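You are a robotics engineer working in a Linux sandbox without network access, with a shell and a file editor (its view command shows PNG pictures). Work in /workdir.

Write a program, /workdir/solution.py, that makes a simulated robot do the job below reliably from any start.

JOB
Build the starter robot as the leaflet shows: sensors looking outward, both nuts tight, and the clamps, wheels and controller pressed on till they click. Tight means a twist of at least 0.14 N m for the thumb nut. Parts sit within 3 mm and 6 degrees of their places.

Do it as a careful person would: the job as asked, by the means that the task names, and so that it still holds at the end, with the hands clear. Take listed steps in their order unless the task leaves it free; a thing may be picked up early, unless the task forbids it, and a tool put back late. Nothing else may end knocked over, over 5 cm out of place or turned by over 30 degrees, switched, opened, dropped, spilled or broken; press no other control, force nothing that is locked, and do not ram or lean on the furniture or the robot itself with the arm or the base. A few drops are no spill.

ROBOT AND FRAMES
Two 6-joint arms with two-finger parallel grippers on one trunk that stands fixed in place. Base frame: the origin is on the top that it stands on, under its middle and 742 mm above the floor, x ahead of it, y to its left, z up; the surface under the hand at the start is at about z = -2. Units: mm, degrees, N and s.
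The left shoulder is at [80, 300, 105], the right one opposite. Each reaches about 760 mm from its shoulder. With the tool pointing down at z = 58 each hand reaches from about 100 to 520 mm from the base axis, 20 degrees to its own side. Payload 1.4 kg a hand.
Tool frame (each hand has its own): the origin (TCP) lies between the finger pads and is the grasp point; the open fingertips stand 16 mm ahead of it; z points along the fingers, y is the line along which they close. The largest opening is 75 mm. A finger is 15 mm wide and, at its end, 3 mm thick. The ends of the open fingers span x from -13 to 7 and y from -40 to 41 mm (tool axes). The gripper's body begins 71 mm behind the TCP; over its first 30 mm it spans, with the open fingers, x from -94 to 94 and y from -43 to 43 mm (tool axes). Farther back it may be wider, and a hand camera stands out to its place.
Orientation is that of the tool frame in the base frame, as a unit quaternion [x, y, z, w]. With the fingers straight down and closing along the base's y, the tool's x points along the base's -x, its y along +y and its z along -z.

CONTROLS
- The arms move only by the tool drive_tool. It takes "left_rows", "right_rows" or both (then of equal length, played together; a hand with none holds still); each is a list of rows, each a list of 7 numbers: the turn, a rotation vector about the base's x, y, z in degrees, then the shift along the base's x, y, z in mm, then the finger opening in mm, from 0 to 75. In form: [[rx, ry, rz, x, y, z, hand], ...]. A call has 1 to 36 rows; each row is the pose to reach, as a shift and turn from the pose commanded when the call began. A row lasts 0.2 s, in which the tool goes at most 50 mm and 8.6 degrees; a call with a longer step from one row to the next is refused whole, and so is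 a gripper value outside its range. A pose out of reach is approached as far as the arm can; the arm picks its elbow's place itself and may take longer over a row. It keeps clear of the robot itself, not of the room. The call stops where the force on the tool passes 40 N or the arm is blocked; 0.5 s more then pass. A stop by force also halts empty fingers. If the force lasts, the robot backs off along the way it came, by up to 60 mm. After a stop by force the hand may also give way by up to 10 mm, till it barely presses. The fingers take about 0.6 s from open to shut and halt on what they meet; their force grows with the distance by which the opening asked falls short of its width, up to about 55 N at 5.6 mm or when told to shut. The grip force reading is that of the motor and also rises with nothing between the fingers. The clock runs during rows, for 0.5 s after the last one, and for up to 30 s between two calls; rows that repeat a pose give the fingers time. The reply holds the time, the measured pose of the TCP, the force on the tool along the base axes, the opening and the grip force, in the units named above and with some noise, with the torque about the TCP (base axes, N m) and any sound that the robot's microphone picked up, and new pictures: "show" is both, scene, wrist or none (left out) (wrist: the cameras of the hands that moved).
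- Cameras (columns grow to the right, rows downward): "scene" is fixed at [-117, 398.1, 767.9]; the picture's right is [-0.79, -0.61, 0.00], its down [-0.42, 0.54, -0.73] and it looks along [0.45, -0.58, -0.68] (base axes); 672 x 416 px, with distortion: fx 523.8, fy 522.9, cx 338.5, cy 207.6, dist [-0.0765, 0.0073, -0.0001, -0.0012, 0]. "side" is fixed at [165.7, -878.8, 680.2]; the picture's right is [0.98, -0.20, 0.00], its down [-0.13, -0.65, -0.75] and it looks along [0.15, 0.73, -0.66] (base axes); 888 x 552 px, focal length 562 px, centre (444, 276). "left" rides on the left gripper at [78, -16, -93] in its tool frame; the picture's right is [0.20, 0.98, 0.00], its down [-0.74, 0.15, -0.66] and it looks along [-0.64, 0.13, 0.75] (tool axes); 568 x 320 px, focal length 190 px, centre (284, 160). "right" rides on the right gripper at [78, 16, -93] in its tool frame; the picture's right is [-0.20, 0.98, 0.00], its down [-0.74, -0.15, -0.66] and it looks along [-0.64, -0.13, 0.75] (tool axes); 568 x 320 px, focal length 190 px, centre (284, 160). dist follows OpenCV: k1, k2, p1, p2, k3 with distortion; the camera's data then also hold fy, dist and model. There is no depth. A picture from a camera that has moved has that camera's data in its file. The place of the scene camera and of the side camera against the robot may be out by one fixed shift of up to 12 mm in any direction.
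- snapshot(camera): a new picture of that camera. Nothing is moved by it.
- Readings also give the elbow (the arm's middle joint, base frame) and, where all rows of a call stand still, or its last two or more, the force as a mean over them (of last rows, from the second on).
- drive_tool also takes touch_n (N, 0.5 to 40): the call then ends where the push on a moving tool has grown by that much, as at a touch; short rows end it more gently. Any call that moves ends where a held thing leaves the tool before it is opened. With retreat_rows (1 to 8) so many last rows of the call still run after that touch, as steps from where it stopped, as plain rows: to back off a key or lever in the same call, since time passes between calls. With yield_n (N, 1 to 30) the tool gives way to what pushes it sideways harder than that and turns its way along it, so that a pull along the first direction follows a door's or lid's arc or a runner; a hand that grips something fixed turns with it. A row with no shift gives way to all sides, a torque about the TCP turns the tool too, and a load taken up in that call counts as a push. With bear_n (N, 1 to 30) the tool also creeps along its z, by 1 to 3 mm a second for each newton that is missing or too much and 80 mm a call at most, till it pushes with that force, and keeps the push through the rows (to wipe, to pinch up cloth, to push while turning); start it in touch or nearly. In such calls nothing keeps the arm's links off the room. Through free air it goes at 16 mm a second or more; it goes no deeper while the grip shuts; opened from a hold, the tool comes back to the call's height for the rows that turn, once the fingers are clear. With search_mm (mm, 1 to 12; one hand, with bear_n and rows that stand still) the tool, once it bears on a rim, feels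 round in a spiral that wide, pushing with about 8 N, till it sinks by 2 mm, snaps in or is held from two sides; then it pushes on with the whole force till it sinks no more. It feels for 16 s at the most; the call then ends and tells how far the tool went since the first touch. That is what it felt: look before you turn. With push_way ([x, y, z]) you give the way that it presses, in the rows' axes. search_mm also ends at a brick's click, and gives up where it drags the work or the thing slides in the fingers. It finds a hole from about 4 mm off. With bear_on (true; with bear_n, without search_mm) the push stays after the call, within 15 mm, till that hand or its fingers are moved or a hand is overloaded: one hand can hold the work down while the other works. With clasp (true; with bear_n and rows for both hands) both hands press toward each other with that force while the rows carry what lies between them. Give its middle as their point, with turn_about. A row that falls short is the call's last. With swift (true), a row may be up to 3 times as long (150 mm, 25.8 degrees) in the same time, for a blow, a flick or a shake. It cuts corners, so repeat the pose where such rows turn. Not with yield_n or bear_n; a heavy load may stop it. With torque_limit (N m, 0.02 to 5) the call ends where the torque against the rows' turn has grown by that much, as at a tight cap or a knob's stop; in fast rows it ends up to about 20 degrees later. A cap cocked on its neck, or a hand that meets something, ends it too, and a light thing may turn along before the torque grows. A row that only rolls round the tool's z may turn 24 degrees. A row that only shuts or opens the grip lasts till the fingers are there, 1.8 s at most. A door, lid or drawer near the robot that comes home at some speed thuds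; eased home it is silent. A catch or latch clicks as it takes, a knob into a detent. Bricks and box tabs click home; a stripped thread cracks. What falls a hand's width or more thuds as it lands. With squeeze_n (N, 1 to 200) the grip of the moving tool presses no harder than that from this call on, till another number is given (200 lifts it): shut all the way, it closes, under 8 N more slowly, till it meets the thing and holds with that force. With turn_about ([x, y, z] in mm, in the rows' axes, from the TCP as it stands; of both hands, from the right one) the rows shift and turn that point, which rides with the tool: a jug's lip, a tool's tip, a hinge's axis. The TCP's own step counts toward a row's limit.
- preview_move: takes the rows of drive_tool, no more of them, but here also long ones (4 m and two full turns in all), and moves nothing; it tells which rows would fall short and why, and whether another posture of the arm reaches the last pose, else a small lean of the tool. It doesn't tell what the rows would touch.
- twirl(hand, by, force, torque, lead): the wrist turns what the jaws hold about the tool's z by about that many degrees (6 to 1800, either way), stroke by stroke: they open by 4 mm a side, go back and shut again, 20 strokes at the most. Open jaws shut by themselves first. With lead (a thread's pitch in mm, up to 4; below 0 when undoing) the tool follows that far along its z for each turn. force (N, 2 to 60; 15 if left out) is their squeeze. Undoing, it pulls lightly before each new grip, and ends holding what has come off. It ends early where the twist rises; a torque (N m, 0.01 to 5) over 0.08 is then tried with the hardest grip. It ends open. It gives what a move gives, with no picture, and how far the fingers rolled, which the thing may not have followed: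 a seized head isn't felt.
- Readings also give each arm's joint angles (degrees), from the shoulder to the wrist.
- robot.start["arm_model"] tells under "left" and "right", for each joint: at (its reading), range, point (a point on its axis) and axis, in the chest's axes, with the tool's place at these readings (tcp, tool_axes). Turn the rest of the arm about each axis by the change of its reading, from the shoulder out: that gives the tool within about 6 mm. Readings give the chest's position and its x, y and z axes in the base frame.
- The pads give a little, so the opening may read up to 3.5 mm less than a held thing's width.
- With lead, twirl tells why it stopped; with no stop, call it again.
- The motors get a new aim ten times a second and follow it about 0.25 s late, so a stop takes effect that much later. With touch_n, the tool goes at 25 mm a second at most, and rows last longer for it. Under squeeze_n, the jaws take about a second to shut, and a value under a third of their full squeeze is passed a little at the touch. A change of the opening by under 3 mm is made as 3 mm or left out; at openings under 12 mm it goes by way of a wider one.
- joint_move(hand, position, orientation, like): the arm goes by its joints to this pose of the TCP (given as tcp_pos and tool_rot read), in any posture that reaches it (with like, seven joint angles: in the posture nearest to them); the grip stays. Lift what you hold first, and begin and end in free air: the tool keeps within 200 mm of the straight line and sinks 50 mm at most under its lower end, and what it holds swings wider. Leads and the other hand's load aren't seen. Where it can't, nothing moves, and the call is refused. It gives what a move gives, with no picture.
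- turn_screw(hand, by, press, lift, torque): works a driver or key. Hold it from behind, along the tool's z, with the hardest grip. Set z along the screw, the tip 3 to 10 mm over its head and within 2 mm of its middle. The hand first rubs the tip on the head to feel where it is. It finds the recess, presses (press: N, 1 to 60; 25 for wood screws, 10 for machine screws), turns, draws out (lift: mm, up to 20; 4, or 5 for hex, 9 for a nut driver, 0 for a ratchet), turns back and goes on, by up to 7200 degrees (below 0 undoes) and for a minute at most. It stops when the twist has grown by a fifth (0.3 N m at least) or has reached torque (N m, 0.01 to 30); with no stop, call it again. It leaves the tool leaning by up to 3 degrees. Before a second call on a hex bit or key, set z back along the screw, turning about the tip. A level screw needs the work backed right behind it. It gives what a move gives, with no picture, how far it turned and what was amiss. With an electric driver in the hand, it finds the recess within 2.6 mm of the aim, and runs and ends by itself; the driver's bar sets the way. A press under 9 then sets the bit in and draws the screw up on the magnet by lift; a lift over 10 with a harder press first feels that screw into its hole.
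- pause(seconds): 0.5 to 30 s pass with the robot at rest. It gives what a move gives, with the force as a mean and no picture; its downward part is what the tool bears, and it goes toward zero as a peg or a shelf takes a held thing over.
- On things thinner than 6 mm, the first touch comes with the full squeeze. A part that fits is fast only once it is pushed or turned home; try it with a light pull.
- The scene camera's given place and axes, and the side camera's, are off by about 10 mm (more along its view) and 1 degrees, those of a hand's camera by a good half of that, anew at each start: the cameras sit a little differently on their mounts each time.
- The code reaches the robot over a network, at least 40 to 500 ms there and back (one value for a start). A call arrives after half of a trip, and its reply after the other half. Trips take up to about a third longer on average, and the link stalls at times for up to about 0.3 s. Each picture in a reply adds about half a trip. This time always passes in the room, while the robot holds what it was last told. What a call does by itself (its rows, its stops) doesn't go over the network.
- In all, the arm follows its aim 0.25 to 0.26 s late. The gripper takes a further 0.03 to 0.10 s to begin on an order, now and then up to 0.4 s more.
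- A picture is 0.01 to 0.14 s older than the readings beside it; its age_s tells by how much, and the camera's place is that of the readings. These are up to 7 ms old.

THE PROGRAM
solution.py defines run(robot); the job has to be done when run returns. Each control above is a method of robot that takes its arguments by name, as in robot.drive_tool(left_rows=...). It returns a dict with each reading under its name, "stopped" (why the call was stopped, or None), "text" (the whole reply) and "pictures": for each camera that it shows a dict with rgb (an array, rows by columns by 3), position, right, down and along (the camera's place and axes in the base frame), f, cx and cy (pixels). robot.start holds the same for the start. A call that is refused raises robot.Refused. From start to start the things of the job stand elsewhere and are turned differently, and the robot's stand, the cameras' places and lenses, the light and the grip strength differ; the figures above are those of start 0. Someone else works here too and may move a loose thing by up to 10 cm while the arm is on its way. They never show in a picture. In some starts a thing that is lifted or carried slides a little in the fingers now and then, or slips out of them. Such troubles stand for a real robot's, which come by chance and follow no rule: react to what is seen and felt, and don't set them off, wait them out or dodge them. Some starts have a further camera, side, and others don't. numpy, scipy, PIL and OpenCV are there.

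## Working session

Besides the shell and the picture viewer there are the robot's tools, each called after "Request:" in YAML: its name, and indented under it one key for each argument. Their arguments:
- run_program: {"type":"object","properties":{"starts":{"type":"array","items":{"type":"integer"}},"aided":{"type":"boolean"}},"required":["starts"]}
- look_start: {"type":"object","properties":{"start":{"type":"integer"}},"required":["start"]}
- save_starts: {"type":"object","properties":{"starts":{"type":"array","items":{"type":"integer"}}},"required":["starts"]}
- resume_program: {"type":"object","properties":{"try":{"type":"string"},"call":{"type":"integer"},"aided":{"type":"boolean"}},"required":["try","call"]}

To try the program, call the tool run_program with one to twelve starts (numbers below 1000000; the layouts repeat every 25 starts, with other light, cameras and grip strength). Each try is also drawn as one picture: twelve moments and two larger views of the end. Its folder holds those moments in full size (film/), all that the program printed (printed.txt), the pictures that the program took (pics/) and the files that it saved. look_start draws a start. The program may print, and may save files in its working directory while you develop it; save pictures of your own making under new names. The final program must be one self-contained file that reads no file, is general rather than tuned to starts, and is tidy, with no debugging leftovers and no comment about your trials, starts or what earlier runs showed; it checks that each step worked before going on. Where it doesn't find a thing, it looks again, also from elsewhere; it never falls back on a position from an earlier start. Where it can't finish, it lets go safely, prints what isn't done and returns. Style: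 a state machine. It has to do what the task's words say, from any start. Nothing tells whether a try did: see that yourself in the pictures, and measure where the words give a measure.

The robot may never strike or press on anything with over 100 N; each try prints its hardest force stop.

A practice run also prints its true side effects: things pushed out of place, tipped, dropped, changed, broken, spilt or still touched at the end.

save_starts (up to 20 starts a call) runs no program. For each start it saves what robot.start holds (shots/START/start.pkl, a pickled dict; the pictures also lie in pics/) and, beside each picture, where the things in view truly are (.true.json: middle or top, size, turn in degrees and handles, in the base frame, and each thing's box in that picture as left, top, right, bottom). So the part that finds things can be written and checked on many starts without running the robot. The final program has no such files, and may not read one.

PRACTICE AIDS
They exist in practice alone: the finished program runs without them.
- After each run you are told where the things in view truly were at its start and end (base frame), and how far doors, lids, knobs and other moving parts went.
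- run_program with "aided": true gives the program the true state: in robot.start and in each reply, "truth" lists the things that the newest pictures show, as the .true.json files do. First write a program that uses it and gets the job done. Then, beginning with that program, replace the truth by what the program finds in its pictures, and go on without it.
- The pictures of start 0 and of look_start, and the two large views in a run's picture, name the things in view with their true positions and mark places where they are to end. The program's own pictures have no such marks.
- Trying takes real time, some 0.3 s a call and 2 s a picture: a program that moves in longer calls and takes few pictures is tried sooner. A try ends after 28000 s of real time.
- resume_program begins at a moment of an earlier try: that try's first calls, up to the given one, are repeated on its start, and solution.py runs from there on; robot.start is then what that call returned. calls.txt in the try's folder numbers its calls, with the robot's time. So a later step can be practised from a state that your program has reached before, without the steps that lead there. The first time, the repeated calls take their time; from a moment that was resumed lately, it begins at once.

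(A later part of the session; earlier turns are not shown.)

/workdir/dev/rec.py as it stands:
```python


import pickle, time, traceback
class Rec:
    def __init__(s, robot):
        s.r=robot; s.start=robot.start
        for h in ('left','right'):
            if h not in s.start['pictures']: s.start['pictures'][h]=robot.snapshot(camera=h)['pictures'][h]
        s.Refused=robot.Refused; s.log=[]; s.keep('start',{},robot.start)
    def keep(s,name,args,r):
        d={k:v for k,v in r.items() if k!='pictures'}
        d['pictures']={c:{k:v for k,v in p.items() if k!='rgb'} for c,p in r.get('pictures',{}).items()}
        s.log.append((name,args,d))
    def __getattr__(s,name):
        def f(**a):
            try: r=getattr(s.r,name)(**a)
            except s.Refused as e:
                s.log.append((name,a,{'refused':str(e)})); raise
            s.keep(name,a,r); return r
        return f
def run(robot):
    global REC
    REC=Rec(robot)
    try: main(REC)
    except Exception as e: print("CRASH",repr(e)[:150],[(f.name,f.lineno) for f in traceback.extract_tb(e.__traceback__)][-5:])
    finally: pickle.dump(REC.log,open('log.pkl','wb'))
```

```bash
cd /workdir; wc -l src/*.py; cat ed.py; cat mk.sh
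```

```text
   161 src/a_geometry.py
   125 src/b_solids.py
    73 src/c_shapes.py
   186 src/d_picture.py
    83 src/e_world.py
   165 src/f_kit.py
   151 src/g_arms.py
   201 src/h_room.py
   126 src/i_eyes.py
    44 src/ia_leaflet.py
   133 src/ia_spotting.py
   228 src/ib_survey.py
   285 src/j_plans.py
   319 src/k_skills.py
   133 src/l_fastening.py
   169 src/m_builder.py
  2582 total
def sub(p,a,b,n=1):
    import glob
    p=p if '/' in p or p.endswith('.py') else glob.glob(f'/workdir/src/{p}_*.py')[0]
    s=open(p).read(); assert a in s,(p,a); open(p,'w').write(s.replace(a,b) if n==0 else s.replace(a,b,n))
def cut(p,a,z,b):
    """replace from a up to (not including) z"""
    import glob
    p=p if '/' in p or p.endswith('.py') else glob.glob(f'/workdir/src/{p}_*.py')[0]
    s=open(p).read(); i=s.index(a); j=s.index(z,i+1) if z else len(s); open(p,'w').write(s[:i]+b+s[j:])
#!/bin/bash
# [RESUME="runs/X/state_N.pkl ..."] ./mk.sh exp/X.py
cd /workdir; cat src/*.py dev/rec.py dev/aid.py "$@" > solution.py
for r in $RESUME; do echo "import base64; STATES.append(pickle.loads(base64.b64decode('$(base64 -w0 $r)')))" >> solution.py; done
python3 -c "import solution"
```

```bash
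cd /workdir; cat src/k_skills.py
```

```text
# ------------------------------------------------------------------ taking, setting down and fitting parts

HARDEST, GENTLE, HOME, CREEP = 32.0, 4.0, 1.7, 1.0


def scatter(count):
    """The points of a spiral that fills the plane evenly, from its middle out."""
    return np.sqrt(count) * np.cos(2.4 * count + np.array([0, np.pi / 2, 0]))


class Handler(Planner):
    aside = trim = np.zeros(3)

    def watch(self, arm, reply, thing, first=False):
        """Takes in a picture that has to show the thing, and what the arm holds."""
        supports = self.look(arm, reply, thing)
        if first and thing is not self.chassis and supports[thing] and self.faces_about(arm, Picture(reply["pictures"][arm.hand]), thing):
            self.turn_about(thing)
            raise Trouble(f"the {thing.kind.name} faces the other way")
        for wanted in (arm.held, thing):
            if wanted and supports[wanted] < SEEN * (0.5 if wanted is arm.held else 1):
                raise Lost(wanted)
        return supports

    def straddle(self, thing, stance, pose):
        """Brings the open fingers round the pinch of a stance at a pose in the frame of a thing."""
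        arm, pinch = stance.arm, stance.grasp.pinch

        def tool(back):
            return self.over_floor(self.pose(thing) @ pose @ stance.twin @ stance.grasp.tool, pinch) @ shift(z=-back)

        self.watch(arm, self.travel(arm, arm.posture(tool(HOVER)), stance.gap, show="wrist"), thing, first=True)
        self.watch(arm, arm.move(tool(30), 12, show="wrist"), thing)
        arm.settle(tool(22), 2.5)
        self.watch(arm, arm.move(tool(11), 5, show="wrist"), thing)
        if not arm.settle(tool(CREEP)) < 6:
            raise Trouble(f"something keeps the fingers from the {thing.kind.name}")

    def pick(self, thing, stance):
        arm, pinch = stance.arm, stance.grasp.pinch
        self.straddle(thing, stance, SAME)
        self.look(arm, arm.grip(pinch.width + 5, show="wrist"), thing)
        arm.grip(0, squeeze_n=30)
        if arm.gap > pinch.width + 3:
            arm.grip(stance.gap)
            arm.settle(shift(z=3.5) @ arm.tool)
            arm.grip(0)
        pads = shift(z=-PAD) @ inv(arm.tool) @ self.pose(thing) @ stance.twin @ stance.grasp.tool @ shift(z=PAD)
        if not -4 < arm.gap - pinch.width < 2:
            arm.grip(stance.gap)
            raise Lost(thing)
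        self.odd *= 1 - around(self.middle(thing), 25)
        if thing.kind.name + " stand" in KINDS and thing.offset is SAME:
            self.things.append(Thing(KINDS[thing.kind.name + " stand"], thing.place, SAME))
        pads = to_pose(to_step(pads) * (0, 1, 0, 1, 0, 1))
        arm.held, arm.grasp, thing.place = thing, stance.grasp, None
        arm.first_hold = thing.offset = shift(z=PAD) @ pads @ shift(z=-PAD) @ inv(stance.grasp.tool)
        arm.move(shift(z=12) @ arm.tool @ shift(z=-3), 5)
        self.watch(arm, arm.move(shift(z=10) @ arm.tool @ shift(z=-25), show="wrist"), thing)
        log(" picked", round(arm.gap - pinch.width, 1), to_step(thing.offset @ stance.grasp.tool))

    def release(self, arm, width):
        """Opens the fingers as far as leaves them the most room on both their sides."""
        arm.held, obstacles = None, self.obstacles(arm.held)
        gap = max(np.ceil(width + np.arange(1.2, 10)),
                  key=lambda gap: min(self.clearance(arm, arm.tool, gap, obstacles), (gap - width) / 2) - abs(gap - width - 5) / 50)
        arm.grip(gap)
        log(" release", gap - width, round(arm.gap - gap, 1))
        if arm.gap < gap - 1:
            self.work_loose(arm, width)

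    def work_loose(self, arm, width):
        """Frees fingers that have opened against something: tries smaller openings till the chassis stays behind as they rise."""
        start, play = arm.tool, arm.gap - width
        for share in (0.7, 0.95, 0.4):
            arm.grip(0)
            before = self.touch_look(arm, arm.grip(width + 0.2 + share * play, show="wrist"))[self.chassis]
            if self.touch_look(arm, arm.move(start @ shift(z=-13), 4, show="wrist"))[self.chassis] >= 0.75 * before:
                return
            arm.move(start, 4)

    def set_down(self, thing, stance):
        """Puts the held part on the table at a station."""
        arm, station = stance.arm, stance.station

        def tool(height):
            return shift(z=height) @ station.pose @ stance.twin @ inv(thing.offset)

        def height():
            return carry(self.pose(thing), thing.kind.solid.corners)[:, 2].min() - self.world.table

        self.watch(arm, self.travel(arm, arm.joints_for(tool(40)), show="wrist"), thing)
        self.watch(arm, arm.move(tool(9), 10, show="wrist"), thing)
        arm.move(tool(4), 3)
        lag = arm.lag
        arm.move(shift(z=-height() - 4) @ arm.tool, 2.5)
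        arm.ease((lag + arm.lag) / 2)
        log(" set", round(height(), 1))
        if height() > 4 + 2 * self.setbacks:
            self.odd += (self.shown + 1) * around(self.middle(thing), 15)
            raise Trouble(f"something lies where the {thing.kind.name} was to be put")
        lies = shift(*self.middle(thing)[:2] - carry(station.lies, thing.kind.solid.middle)[:2]) @ station.lies
        arm.grip(0, squeeze_n=GENTLE)
        self.release(arm, stance.grasp.pinch.width)
        thing.place, thing.offset = self.world.new_place(), station.rest
        self.world.put(thing.place, lies @ inv(station.rest), (3, 3, 4))
        arm.ease(lag)
        self.look_after(arm, self.withdraw(arm), thing)

    def look_after(self, arm, reply, thing):
        """Sees how a part lies that was let go on the table, if need be from other sides too."""
        self.upset.add(thing.kind)
        support = self.look(arm, reply, thing)[thing]
        if support < WELL_SEEN:
            log(" looking after", thing.kind.name)
            thing.belief, thing.lead = 0.3, 0
            self.unseen += 3 * around(self.middle(thing), 40)
            self.world.loosen(thing.place, (8, 8, 20))
            self.survey([thing.kind], 4, lambda: thing.sure)
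            if support > SEEN and all(length(self.middle(other) - self.middle(thing)) > 45 for other in self.all_of(thing.kind)):
                thing.belief = 0.5
                self.things.append(thing)

    def slide(self, handle, here, there):
        """Slides the chassis over the table by a part of it."""
        arm, start, pinch = here.arm, self.pose(self.chassis), here.grasp.pinch
        offset = inv(start) @ here.station.pose
        self.straddle(self.chassis, here, offset)
        arm.grip(0, squeeze_n=20)
        start, goal, lag = self.pose(self.chassis), there.station.pose @ inv(offset), arm.lag
        hold, count = inv(start) @ arm.tool, int(np.abs(apart(start, goal)).max() / 4) + 2
        postures = [arm.joints_for(between(start, goal, share) @ hold) for share in np.linspace(0, 1, count)]
        arm.send([joints + lag + arm.strain(joints, self.world.tool(arm.hand, joints)[:3, 3], (0, 0, -2)) for joints in postures])
        self.world.put(self.chassis.place, arm.tool @ inv(hold), (3, 3, 4))
        self.release(arm, max(arm.gap + 1, pinch.width))
        arm.ease(lag)
        self.watch(arm, self.withdraw(arm), self.chassis)

    def drag(self, thing, stance, step):
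        """Draws a part over the table, pinched by the very fingertips or under the shut ones."""
        arm, pinched = stance.arm, stance.gap > 0
        self.straddle(thing, stance, inv(self.pose(thing)) @ stance.station.pose)
        lag, start = arm.lag, arm.tool
        if pinched:
            arm.grip(0, squeeze_n=20)
        else:
            arm.move(shift(z=-7) @ start, 2.5)
            arm.ease(lag + arm.strain(arm.joints, self.middle(thing), (0, 0, -3.5)))
        if arm.gap > 2 or not pinched:
            arm.play(arm.line(shift(*step) @ arm.tool, 4))
        self.world.put(thing.place, shift(*apart(start, arm.tool)[3:5]) @ self.world.pose(thing.place), (4, 4, 12))
        log(" dragged", arm.gap, step, apart(start, arm.tool)[3:])
        if pinched:
            arm.move(shift(z=start[2, 3] - arm.tool[2, 3] - 3) @ arm.tool, 2.5)
            arm.grip(0, squeeze_n=GENTLE)
            arm.grip(stance.gap)
        arm.ease(lag)
        self.look_after(arm, arm.move(shift(z=25) @ arm.tool @ shift(z=-20), 8, show="wrist"), thing)

    def aim(self, seat, height, snuggle=-1.0):
        """The shift of a part that is so far short of its seat, and so far toward a wall that guides it in."""
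        return np.dot((height, snuggle), (seat.way, seat.wall)) + np.cross(seat.way, self.aside) + self.trim

    def seat_tool(self, thing, stance, *shortfall):
        """The tool's pose with the held part short of its seat."""
        seat = stance.station.seat
        return self.pose(self.chassis) @ shift(*self.aim(seat, *shortfall)) @ seat.pose @ stance.twin @ inv(thing.offset)

    def seat_error(self, thing, stance):
        """The turn and shift of the held part from its seat, in the chassis' axes."""
        middle = shift(*thing.kind.solid.middle)
        return apart(stance.station.seat.pose @ stance.twin @ middle, inv(self.pose(self.chassis)) @ self.pose(thing) @ middle)

    def seat_height(self, thing, stance):
        return self.seat_error(thing, stance)[3:] @ stance.station.seat.way

    def feel_table(self, thing, stance):
        """Stands a held wheel on the table before its shaft, where it is at the shaft's height."""
        arm, seat = stance.arm, stance.station.seat
        for height in (12, 3):
            self.watch(arm, arm.move(shift(z=height) @ self.seat_tool(thing, stance, seat.entry + 7), 6, show="wrist"), self.chassis)
        lag = arm.lag
        arm.move(shift(z=-self.seat_error(thing, stance)[5] - 5) @ arm.tool, 2.5)
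        self.watch(arm, arm.ease(lag, show="wrist"), self.chassis)
        self.trim = np.array([0, 0, self.seat_error(thing, stance)[5] + 0.5])
        log(" table", self.trim, arm.force, truth(self, thing, stance))

    def line_up(self, thing, stance):
        """Brings the held part to just short of where it meets its seat."""
        arm, seat = stance.arm, stance.station.seat
        if seat.hold == "shaft":
            self.feel_table(thing, stance)
        for height in (9, 4.5, 1.8, 4, 1.8, 4, 1.8)[bool(self.aside.any() or self.trim.any()):]:
            self.watch(arm, arm.move(self.seat_tool(thing, stance, seat.entry + height), 6, show="wrist"), self.chassis)
            miss = self.seat_error(thing, stance)[3:] - self.aim(seat, seat.entry)
            if height < 2 and length(np.cross(miss, seat.way)) < 0.8:
                break
        if length(miss) > 7:
            raise Awkward(f"something is in the way of the {thing.kind.name}")
        log(" above", self.seat_error(thing, stance), truth(self, thing, stance))

    def touch_look(self, arm, reply, *fitted):
        """Takes in a picture after a touch that may have shifted the chassis."""
        self.world.loosen(self.chassis.place, 1.5)
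        return self.look(arm, reply, self.chassis, *fitted)

    def sink(self, thing, stance, lag):
        """Lets the held part into its seat as far as it goes under a light push; gives how far it has yet to go."""
        arm, seat, before = stance.arm, stance.station.seat, np.inf
        while seat.snug - 1 < (height := self.seat_height(thing, stance)) < before - 1:
            snuggle = -1 if height > seat.entry - 1.3 else 2.5 * (height > seat.snug + 0.5)
            before, postures = height, arm.line(self.seat_tool(thing, stance, min(height, seat.entry + 1) - 5, snuggle), 2)
            self.touch_look(arm, arm.send(np.add(postures + postures[-1:], lag), show="wrist"))
            log("  in", self.seat_error(thing, stance), arm.force, truth(self, thing, stance))
        return height

    def felt_miss(self, thing, stance):
        """The shift from its seat of a held part that rests on a rim, whose height tells how far it is from the camera."""
        arm, seat, axes = stance.arm, stance.station.seat, self.pose(self.chassis)[:3, :3]
        ray = unit(self.middle(thing) - arm.camera[:3, 3]) @ axes
        ray *= ray @ seat.way / ((ray @ seat.way) ** 2 + 0.1)
        rise = np.clip(min(np.subtract((*seat.rims, seat.snug), self.seat_height(thing, stance)), key=abs), -4, 4)
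        slight = np.clip(rise, -1.3, 1.3)
        if abs(rise) < 4 and seat.way[2]:
            step = shift(*(rise - slight) * axes @ ray @ arm.tool[:3, :3])
            arm.first_hold, thing.offset = step @ arm.first_hold, step @ thing.offset
        return self.seat_error(thing, stance)[3:] - self.trim + slight * ray * (abs(rise) < 4) * seat.way[2]

    def sweep(self, thing, stance, count):
        """Slides the held part, which rests on a rim, across the middle of its seat, each time a little differently."""
        arm, seat, start, axes = stance.arm, stance.station.seat, stance.arm.tool, self.pose(self.chassis)[:3, :3]
        miss, borne = self.felt_miss(thing, stance) + 0.3 * scatter(count + 0.1), arm.force[2]
        across = axes @ (np.cross(seat.way, np.cross(seat.way, miss)) + np.sign(seat.entry - 1.3 - miss @ seat.way) * np.multiply(seat.wall, 1.5))
        for _ in range(9):
            arm.play(arm.line(shift(*unit(across) * 2.2) @ arm.tool, 1.2))
            if apart(start, arm.tool)[3:] @ unit(across) > length(across) + 0.9 or arm.force[2] > borne + 4:
                break
        log("  wiggled", self.seat_error(thing, stance), arm.force, truth(self, thing, stance))

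    def press(self, arm, seat, lag, force):
        """Presses down with about this force and lets off again; gives the force to try next."""
        foot, before = carry(self.pose(self.chassis), seat.foot), arm.tool
        arm.ease(lag + arm.strain(arm.joints, foot, self.pose(self.chassis)[:3, :3] @ seat.push * force))
        felt = length(arm.force)
        reply = arm.ease(lag, show="wrist")
        dragged = (carry(arm.tool @ inv(before), foot) - foot)[:2]
        if length(dragged) > 3:
            self.world.put(self.chassis.place, shift(*dragged) @ self.pose(self.chassis), 2)
        self.touch_look(arm, reply)
        return min(force * min(1.35, HARDEST / (felt + 1)), 1.15 * HARDEST)

    def insert(self, thing, stance, attempt):
        """Feels the held part into its seat and presses it, if it is pressed from above; gives whether it is in."""
        arm, seat = stance.arm, stance.station.seat
        lag, force, presses = arm.lag, 15 if seat.snug else 6, 0
        for count in range(7):
            height = self.sink(thing, stance, lag)
            astray = count == 0 and self.seat_error(thing, stance)[3:] @ seat.wall < -1
            if not seat.short and height < seat.snug + 2.5 and not astray:
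                harder = self.press(arm, seat, lag, force)
                log("  pushed", self.seat_error(thing, stance), round(force), truth(self, thing, stance))
                height = self.seat_height(thing, stance)
                thing.home = self.clicked if seat.hold else height < HOME
                if height < seat.snug + 1.2:
                    force, presses = harder, presses + 1
            if thing.home or presses == seat.presses or count > 1 + presses or (seat.short and height < self.deepest(thing, stance) + 1.2):
                break
            self.sweep(thing, stance, count + 2 * attempt)
        arm.ease(lag)
        return thing.home or height < self.deepest(thing, stance) + 1.5 + attempt * (not seat.snug)

    def deepest(self, thing, stance):
        """How far short of its seat the held part is when it binds, or when the fingers meet what is built."""
        arm, seat, built = stance.arm, stance.station.seat, [(part.kind, self.pose(part)) for part in self.fitted]
        return next((height for height in np.arange(seat.snug, seat.snug + 4, 0.5)
                     if self.clearance(arm, self.seat_tool(thing, stance, height), arm.gap, built) > -0.5), seat.snug)

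    def withdraw(self, arm):
        """Draws the opened fingers out of the work."""
        goal = arm.tool @ shift(z=-45)
        reply = arm.move(goal, 8, show="wrist")
        return arm.move(goal, 8, show="wrist") if reply["stopped"] else reply

    def fit(self, thing, stance):
        """Puts the held part into its seat and lets go."""
        arm, seat = stance.arm, stance.station.seat
        self.clicked, self.aside, self.trim = False, np.zeros(3), np.zeros(3)
        hover = shift(z=25) @ self.seat_tool(thing, stance, seat.entry + 3)
        self.watch(arm, self.travel(arm, arm.joints_for(hover), show="wrist"), self.chassis)
        for attempt in range(6):
            self.aside = 0.6 * scatter(attempt) * (-1) ** self.setbacks
            self.line_up(thing, stance)
            if attempt == 5:
                raise Trouble(f"the {thing.kind.name} does not go in")
            if self.insert(thing, stance, attempt):
                break
        height = 0 if thing.home else self.seat_height(thing, stance)
        self.release(arm, stance.grasp.pinch.width)
        thing.place, thing.offset, thing.seat = self.chassis.place, shift(*np.multiply(seat.way, height)) @ seat.pose, seat
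        thing.tries = 0
        self.fitted.append(thing)
        self.inspect(arm, thing)

    def inspect(self, arm, thing):
        """Draws the hand off a fitted part and sees whether that is in its seat, and how deep."""
        support, thing.tries = self.touch_look(arm, self.withdraw(arm), thing)[thing], thing.tries + 1
        if thing.kind is KINDS["motor"]:
            thing.home = support > 0.4 and -2 < thing.proud < 1.1 + 0.3 * thing.tries
        elif not thing.seat.hold and support > SEEN:
            thing.home = abs(thing.proud) < HOME + (1.5 if thing.home else 0.2 + 0.3 * thing.tries)
        elif thing.seat.hold in ("hooks", "shaft", "click"):
            thing.home = self.clicked or (thing.tries > 3 and support > SEEN and abs(thing.proud) < 1)
        log(" fitted", thing.kind.name, thing.home, round(thing.proud, 1), round(support, 2), truth(self, thing))
        if thing.home:
            thing.offset = thing.seat.pose
        elif support < SEEN / 2 and thing.tries > 2:
            raise Lost(thing)
```

```bash
cd /workdir; cat src/f_kit.py src/i_eyes.py
```

```text
# ------------------------------------------------------------------ the kit: how its parts lie, are held and go together

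PAD = 10.0


@dataclass(eq=False)
class Pinch:
    """Where the pads take a part: they close along the frame's y from so much room, and their tips keep over the floor."""
    frame: np.ndarray
    width: float
    cost: float = 0.0
    room: float = 14.0
    floor: float = 2.6

    @property
    def gap(self):
        return self.width + self.room


@dataclass(eq=False)
class Grasp:
    """A pinch and the tool's pose for it, in the part's frame."""
    pinch: Pinch
    tool: np.ndarray


@dataclass(eq=False)
class Kind:
    name: str
    count: int
    solid: Solid
    colours: list = field(default_factory=list)
    pinches: list = field(default_factory=list)
    twins: list = field(default_factory=lambda: [SAME])
    falls: list = field(default_factory=list)
    leans: dict = field(default_factory=lambda: {0: 0})
    easy_tilt: float = 20.0

    def __post_init__(self):
        self.about_turn = shift(*self.solid.middle) @ turn(z=180) @ shift(*-self.solid.middle)
        self.skeleton = self.solid.skeleton(3 if self.solid.radius < 100 else self.solid.radius / 12)
        self.rests = [SAME] + [shift(*-carry(fall, self.solid.middle)[:2], -carry(fall, self.solid.corners)[:, 2].min()) @ fall
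                               for fall in self.falls]
        self.grasps = [Grasp(pinch, pinch.frame @ turn(z=flip) @ turn(y=tilt) @ DOWN @ shift(z=-PAD))
                       for pinch in self.pinches for flip in (0, 180) for tilt in np.arange(-180, 180, 11.25)]

    def stands(self):
        """The rests in which the part may be put down, each with the leans from which it tips back into it."""
        axes = [pinch.frame[:3, 1] for pinch in self.pinches]
        return [(self.rests[index], {tuple(angle * axis) for angle in np.arange(-lean, lean + 1, 11.25) for axis in axes})
                for index, lean in self.leans.items()]

    def turned(self, pose):
        """By how many degrees a pose in the part's frame differs from the nearest of its twins."""
        return np.arccos(min(max(np.trace(pose @ twin) for twin in self.twins) / 2 - 1, 1)) / RAD

    def period(self, rest):
        """The turn on the table after which a part that rests like this looks the same."""
        return 360 / sum((rest @ twin @ inv(rest))[2, 2] > 0.999 for twin in self.twins)


@dataclass(eq=False)
class Seat:
    """A part's pose on the chassis, and how far out of it, along way, it may land on rims and begins to bind."""
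    kind: Kind
    pose: np.ndarray
    rims: tuple
    snug: float = 0.0
    hold: str = ""
    way: tuple = (0, 0, 1)
    wall: tuple = (0, 0, 0)
    slant: float = 0.0
    presses: int = 4

    @property
    def entry(self):
        return self.rims[0]

    @property
    def foot(self):
        """Where a push on the part passes into the chassis."""
        return np.r_[np.median(carry(self.pose, self.kind.skeleton), 0)[:2], carry(self.pose, self.kind.solid.corners)[:, 2].min() + 4]

    @property
    def push(self):
        """The way to push on the part: at the chassis' edge it slants inward, so as not to tip it."""
        return np.r_[-self.slant * unit(self.foot[:2]), -1]

    @property
    def short(self):
        """How far short of its seat the part is brought, if it is made fast in a step of its own."""
        return self.snug * (self.hold in ("hooks", "shaft", "thread"))


@dataclass(eq=False)
class Thing:
    """A thing rides at offset on a place of the world, or in the tool of the arm that holds it."""
    kind: Kind
    place: np.ndarray
    offset: np.ndarray
    seat: Seat = None
    belief: float = 0.0
    lead: float = 0.0
    home: bool = False
    screwed: float = 0.0
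    twist: float = 0.0
    tries: int = 0

    @property
    def proud(self):
        """How far it stands out of its seat."""
        return apart(self.seat.pose, self.offset)[3:] @ self.seat.way

    @property
    def sure(self):
        """Whether enough views agree that it is there, and on the way it lies."""
        return self.belief >= 1.5 and self.lead >= 0.2


def spins(axis, count, height=0.0):
    return [shift(z=height) @ turn(**{axis: 360 * index / count}) @ shift(z=-height) for index in range(count)]


ACROSS = turn(z=90)
KINDS = {kind.name: kind for kind in (
    Kind("chassis", 1, CHASSIS, [BLUE], [Pinch(shift(0, POSTS[0][1], PLATE + 23) @ ACROSS, 57, room=18)]),
    Kind("motor", 2, MOTOR, [BRASS, BRONZE], [Pinch(shift(z=15), 16), Pinch(shift(z=17) @ ACROSS, 36.3, 16, floor=11)], spins("x", 4, 8)),
    Kind("clamp", 2, CLAMP, [ORANGE], [Pinch(shift(-4, 0, 6.9) @ turn(y=-90), 23), Pinch(shift(-10.8, 0, 6.9) @ turn(y=-90) @ ACROSS, 13.8)],
         spins("x", 2, 6.9), [turn(y=90), turn(y=-90), turn(x=90)], {0: 11.25, 1: 22.5, 2: 0, 3: 0}),
    Kind("wheel", 2, WHEEL, [BLACK], [Pinch(shift(z=24), 40), Pinch(shift(z=38) @ ACROSS, 12, 30)], spins("x", 24, 24), [SAME, turn(y=90), turn(y=-90)],
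         {1: 11.25, 2: 0, 3: 0}),
    Kind("battery", 1, BATTERY, [YELLOW], [Pinch(shift(z=13.5), 22), Pinch(shift(z=13.5) @ ACROSS, 44, 10), Pinch(shift(z=6) @ ACROSS, 44, 30)],
         spins("z", 2), [turn(x=90), turn(x=180)], {0: 22.5, 1: 11.25}),
    Kind("sensor", 3, SENSOR, [BLACK, GREEN, RED],
         [Pinch(shift(z=20) @ ACROSS, 18), Pinch(shift(0, -5, 23) @ turn(x=3) @ ACROSS, 18, 20), Pinch(shift(z=29), 8, 24)],
         falls=[turn(x=-93), turn(x=70), turn(y=90), turn(y=-90)], leans={0: 0, 1: 0, 3: 0, 4: 0}),
    Kind("spacer", 4, SPACER, [CREAM], [Pinch(shift(z=21), 12)], spins("z", 24), [turn(x=90)], {0: 11.25, 1: 0}),
    Kind("deck", 1, DECK, [JADE], [Pinch(shift(z=21.5) @ ACROSS, 21), Pinch(shift(z=22), 34.8, 24)], falls=[SAME], leans={1: 0}),
    Kind("nut", 2, NUT, [BRASS], [Pinch(shift(z=12.5), 22), Pinch(shift(z=8), 22, 30)], spins("z", 24), [turn(x=180), turn(x=90)], {0: 11.25, 2: 11.25}),
    Kind("controller", 1, CONTROLLER, [NAVY], [Pinch(shift(0, -2, 18.8) @ ACROSS, 14, floor=12.6), Pinch(shift(z=12), 38, 10)],
         falls=[turn(y=180), turn(y=110), turn(y=-110)], leans={0: 33.75, 2: 11.25, 3: 11.25}),
    Kind("strip", 1, STRIP, [WHITE], twins=spins("z", 2)),
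    Kind("wheel stand", 2, WHEEL_STAND), Kind("deck stand", 1, DECK_STAND), Kind("leaflet", 1, LEAFLET))}

SIDES = ((1, SAME), (-1, turn(z=180)))
ON_PLATE = shift(z=PLATE)
SEATS = [
    *[Seat(KINDS["motor"], ON_PLATE @ shift(24 * side, AXLE) @ facing, (9.5, 6.8, 5), 2.8, wall=(-side, 0, 0), presses=2)
      for side, facing in SIDES],
    *[Seat(KINDS["clamp"], ON_PLATE @ shift(24 * side, AXLE, 9.6) @ turn(y=90) @ shift(z=-6.9), (16, 6.8), 4, "hooks") for side, _ in SIDES],
    *[Seat(KINDS["wheel"], ON_PLATE @ shift(53 * side, AXLE, -16) @ facing, (10,), 3, "shaft", (side, 0, 0)) for side, facing in SIDES],
    Seat(KINDS["battery"], ON_PLATE @ shift(0, -17.5, 1.4), (3,)),
    *[Seat(KINDS["sensor"], ON_PLATE @ slot, (7.9,), 5, slant=0.2) for slot in SLOTS],
    *[Seat(KINDS["spacer"], ON_PLATE @ shift(x, y), (37, 26) if y > AXLE else (30.7,)) for x, y in POSTS],
    Seat(KINDS["deck"], ON_PLATE @ shift(0, AXLE, 12), (13, 7)),
    *[Seat(KINDS["nut"], ON_PLATE @ shift(x, y, 26), (11.2,), 5.5, "thread") for x, y in POSTS[2:]],
    Seat(KINDS["controller"], ON_PLATE @ shift(0, AXLE + 1.2, 27.8), (6,), 4.5, "click")]
AXLE_ENDS = Kind("axle", 0, MOTOR, pinches=[Pinch(shift(10, 0, 16.2) @ ACROSS, 56, room=8, floor=PLATE + 10.2)])
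FINGERTIPS = Kind("top of a part", 0, MOTOR, pinches=[Pinch(shift(z=9), 0, room=0)], twins=spins("z", 12), easy_tilt=2.5)
BRACE = Kind("top of the chassis", 0, MOTOR, pinches=[Pinch(shift(z=11) @ turn(x=lean), 0, room=0) for lean in (0, 32, 50)], twins=spins("z", 18))
PAW = Kind("top of a loose part", 0, MOTOR, pinches=[Pinch(shift(z=10) @ turn(x=lean), 0, room=0) for lean in (0, 32, 48, 58)], twins=spins("z", 24))
ON_THREAD = Grasp(Pinch(SAME, 22, room=11), shift(z=14 + PAD) @ DOWN @ shift(1.3))
BRACE_SPOTS = [shift(x, -17, PLATE + height) for x, height in ((-33, 0), (-11, 16.4), (11, 16.4), (33, 0))]


# ------------------------------------------------------------------ keeping track of things with the hand cameras

SEEN, WELL_SEEN = 0.3, 0.5
NUDGES = np.array([(0, 0, 0), (2, 2, 2), (7, 7, 5)])
MOUNT_SLIPS = [(0, 0, 0), *itertools.product((-4, 4), (-5, 5), (-9, 9))]
SLIPS = np.array([(0.7, 1.5, 0.8, 0.5, 0.6, 0.5, 1), (0.7, 1.5, 0.8, 2, 0.6, 2, 5), (2, 10, 2, 3, 0.6, 3, 5)])


class Watcher(Room):
    def fit_mount(self, arm, guess):
        """How well the fingers are seen in the arm's first pictures, and how the camera then sits on the hand."""
        usual, pose, firmness = inv(MOUNTS[arm.hand]), inv(guess), 1 / np.array([0.4, 0.4, 0.4, 5, 5, 10]) ** 2
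        for reach, blur in ((20, 8), (14, 5), (10, 3), (6, 2), (4, 1), (3, 0.6)):
            matches = [Match(picture, [(fingers(gap), pose), (housing(arm.hand, gap), pose)], 0, up, reach)
                       for picture, gap, up in arm.samples[len(arm.samples) > 2:]]
            for _ in range(4):
                back = restep(inv(pose))
                weight, pull = (np.mean(terms, 0) for terms in zip(*[match.pull(pose, blur) for match in matches]))
                pose = pose @ to_pose(np.linalg.solve(weight + (back.T * firmness) @ back,
                                                      pull + back.T @ (firmness * to_step(usual @ inv(pose)))))
        return np.mean([match.support(pose)[0] for match in matches]), inv(pose)

    def picture(self, arm, reply):
        """The picture of a hand's camera in a reply; the first few also tell how that camera is mounted."""
        picture = Picture(reply["pictures"][arm.hand])
        if len(arm.samples) < 6:
            arm.samples.append((picture, arm.gap, arm.camera[2, :3]))
            guesses = [arm.mount] + [MOUNTS[arm.hand] @ shift(*slip) for slip in MOUNT_SLIPS] * (len(arm.samples) < 4)
            arm.mount = max((self.fit_mount(arm, guess) for guess in guesses), key=lambda fit: fit[0])[1]
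        return picture

    def in_view(self, arm, picture, farthest):
        """The things that the picture should show, the largest first."""
        sizes = {}
        for thing in self.things:
            middle = carry(inv(arm.camera) @ self.pose(thing), thing.kind.solid.middle)
            size = thing.kind.solid.radius / max(middle[2], 1) * picture.f
            if middle[2] > 30 and length(middle) < farthest + thing.kind.solid.radius and picture.holds(picture.project(middle), -size / 2):
                sizes[thing] = size
        return sorted(sizes, key=sizes.get, reverse=True)

    def scene(self, arm, things):
        view, hand, other = inv(arm.camera), inv(arm.mount), self.other(arm)
        return ([(thing.kind.solid, view @ self.pose(thing)) for thing in things] +
                [(fingers(arm.gap), hand), (housing(arm.hand, arm.gap), hand)] + [(fingers(other.gap), view @ other.tool)] * other.busy)

    def sighting(self, arm, picture, things, thing, doubts, enough=WELL_SEEN):
        """Fits a thing under ever wider doubts till it is well seen; gives the best fit and the index of its doubt."""
        scene, which, best = self.scene(arm, things), things.index(thing), (Sighting(SAME), 0)
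        for index, doubt in enumerate(doubts):
            seen = sight(picture, scene, which, arm.camera[2, :3], doubt + shape_doubt(*scene[which]), gloss=0.6)
            if seen.count > 15 and seen.support > 1.15 * best[0].support:
                best = seen, index
            if best[0].support > enough:
                break
        return best

    def track(self, arm, picture, things, thing, nudges):
        """Fits a thing on the table where it is expected, or else as if nudged, and learns from it; gives its support."""
        slopes = self.world.slopes(arm.hand, arm.joints, thing.place, self.pose(thing))
        doubt, own = slopes @ self.world.cov @ slopes.T, slopes[:, thing.place]
        seen, index = self.sighting(arm, picture, things, thing, [2 * doubt + own * nudge ** 2 @ own.T for nudge in nudges])
        if seen.support > SEEN:
            self.world.loosen(thing.place, nudges[index])
            self.world.learn(slopes, seen.weight, seen.pull)
        return seen.support

    def track_held(self, arm, picture, things):
        """Fits the thing in the fingers, which may have slid, most of all up or down; gives its support."""
        thing, up = arm.held, np.r_[0, 0, 0, arm.tool[2, :3] * (1, 0, 1)]
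        thing.offset = arm.first_hold
        ways = restep(shift(z=-PAD) @ thing.offset) @ np.c_[np.eye(6), up]
        doubts = [ways * spread ** 2 @ ways.T for spread in SLIPS]
        seen, index = self.sighting(arm, picture, things, thing, doubts, SEEN)
        if seen.support > SEEN:
            thing.offset = thing.offset @ to_pose(seen.step(thing.kind.solid, doubts[index]))
        return seen.support

    def track_fitted(self, arm, picture, things, thing):
        """Fits a part in its seat, out of which it may stand; gives its support."""
        way = np.r_[0, 0, 0, thing.seat.way @ thing.offset[:3, :3]]
        doubt = np.diag([1, 1, 1, 0.1, 0.1, 0.1]) + 3 ** 2 * np.outer(way, way)
        seen, _ = self.sighting(arm, picture, things, thing, [doubt])
        if seen.support > SEEN:
            thing.offset = thing.offset @ to_pose(way * (way @ seen.step(thing.kind.solid, doubt)))
        return seen.support

    def faces_about(self, arm, picture, thing):
        """Whether a close picture shows that a part on the table faces the other way: a wheel by its spokes, others by their edges."""
        things, solid = self.in_view(arm, picture, 300), thing.kind.solid
        scene, index, up = self.scene(arm, things), things.index(thing), arm.camera[2, :3]
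        pose = scene[index][1]
        if solid is WHEEL:
            side = unit(inv(pose)[:3, 3] - solid.middle)[0]
            hub = picture.project(carry(pose, HUB * (np.sign(side), 1, 1)))
            red = tones(np.maximum(picture.sample(hub[None])[0], 0))[render(scene, picture.rays(hub), up)[0] == index, 1]
            return abs(side) > 0.3 and len(red) > 30 and (np.ptp(np.percentile(red, (30, 92))) > 0.15) != (side > 0)
        doubt, supports = np.diag([0.5, 0.5, 25, 9, 9, 2]) + shape_doubt(solid, pose), []
        for guess in (pose, pose @ thing.kind.about_turn):
            scene[index] = solid, guess
            supports.append(sight(picture, scene, index, up, doubt, gloss=0.6).support)
        return thing.kind.turned(thing.kind.about_turn) > 90 and supports[1] > max(1.25 * supports[0], SEEN)

    def turn_about(self, thing):
        """Takes it that a part on the table faces the other way."""
        pose, offset = self.pose(thing) @ thing.kind.about_turn, thing.offset @ thing.kind.about_turn
        thing.offset = min(thing.kind.rests, key=lambda rest: length((offset @ inv(rest))[2] * (20, 20, 20, 1) - (0, 0, 20, 0)))
        self.world.put(thing.place, pose @ inv(thing.offset), 2)

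    def look(self, arm, reply, *wanted):
        """Takes in the picture of a reply; gives the support of each thing that it tried."""
        picture = self.picture(arm, reply)
        things = self.in_view(arm, picture, 300)
        loose = [thing for thing in things if thing.kind.pinches and not thing.seat and not self.holder(thing) and thing not in wanted]
        supports = {thing: self.track_fitted(arm, picture, things, thing) if thing.seat else
                    self.track(arm, picture, things, thing, NUDGES if thing in wanted else NUDGES[:1])
                    for thing in [*wanted, *loose[:3]] if thing in things and not self.holder(thing)}
        for chassis, deck in itertools.product(wanted, things):
            if chassis.kind.solid is CHASSIS and deck.kind.solid is DECK and deck.home:
                nudges = NUDGES[:1] if supports.get(chassis, 0) > SEEN else NUDGES
                supports[chassis] = max(supports.get(chassis, 0), self.track(arm, picture, things, deck, nudges))
        if arm.held in things:
            supports[arm.held] = self.track_held(arm, picture, things)
        return collections.defaultdict(float, supports)
```

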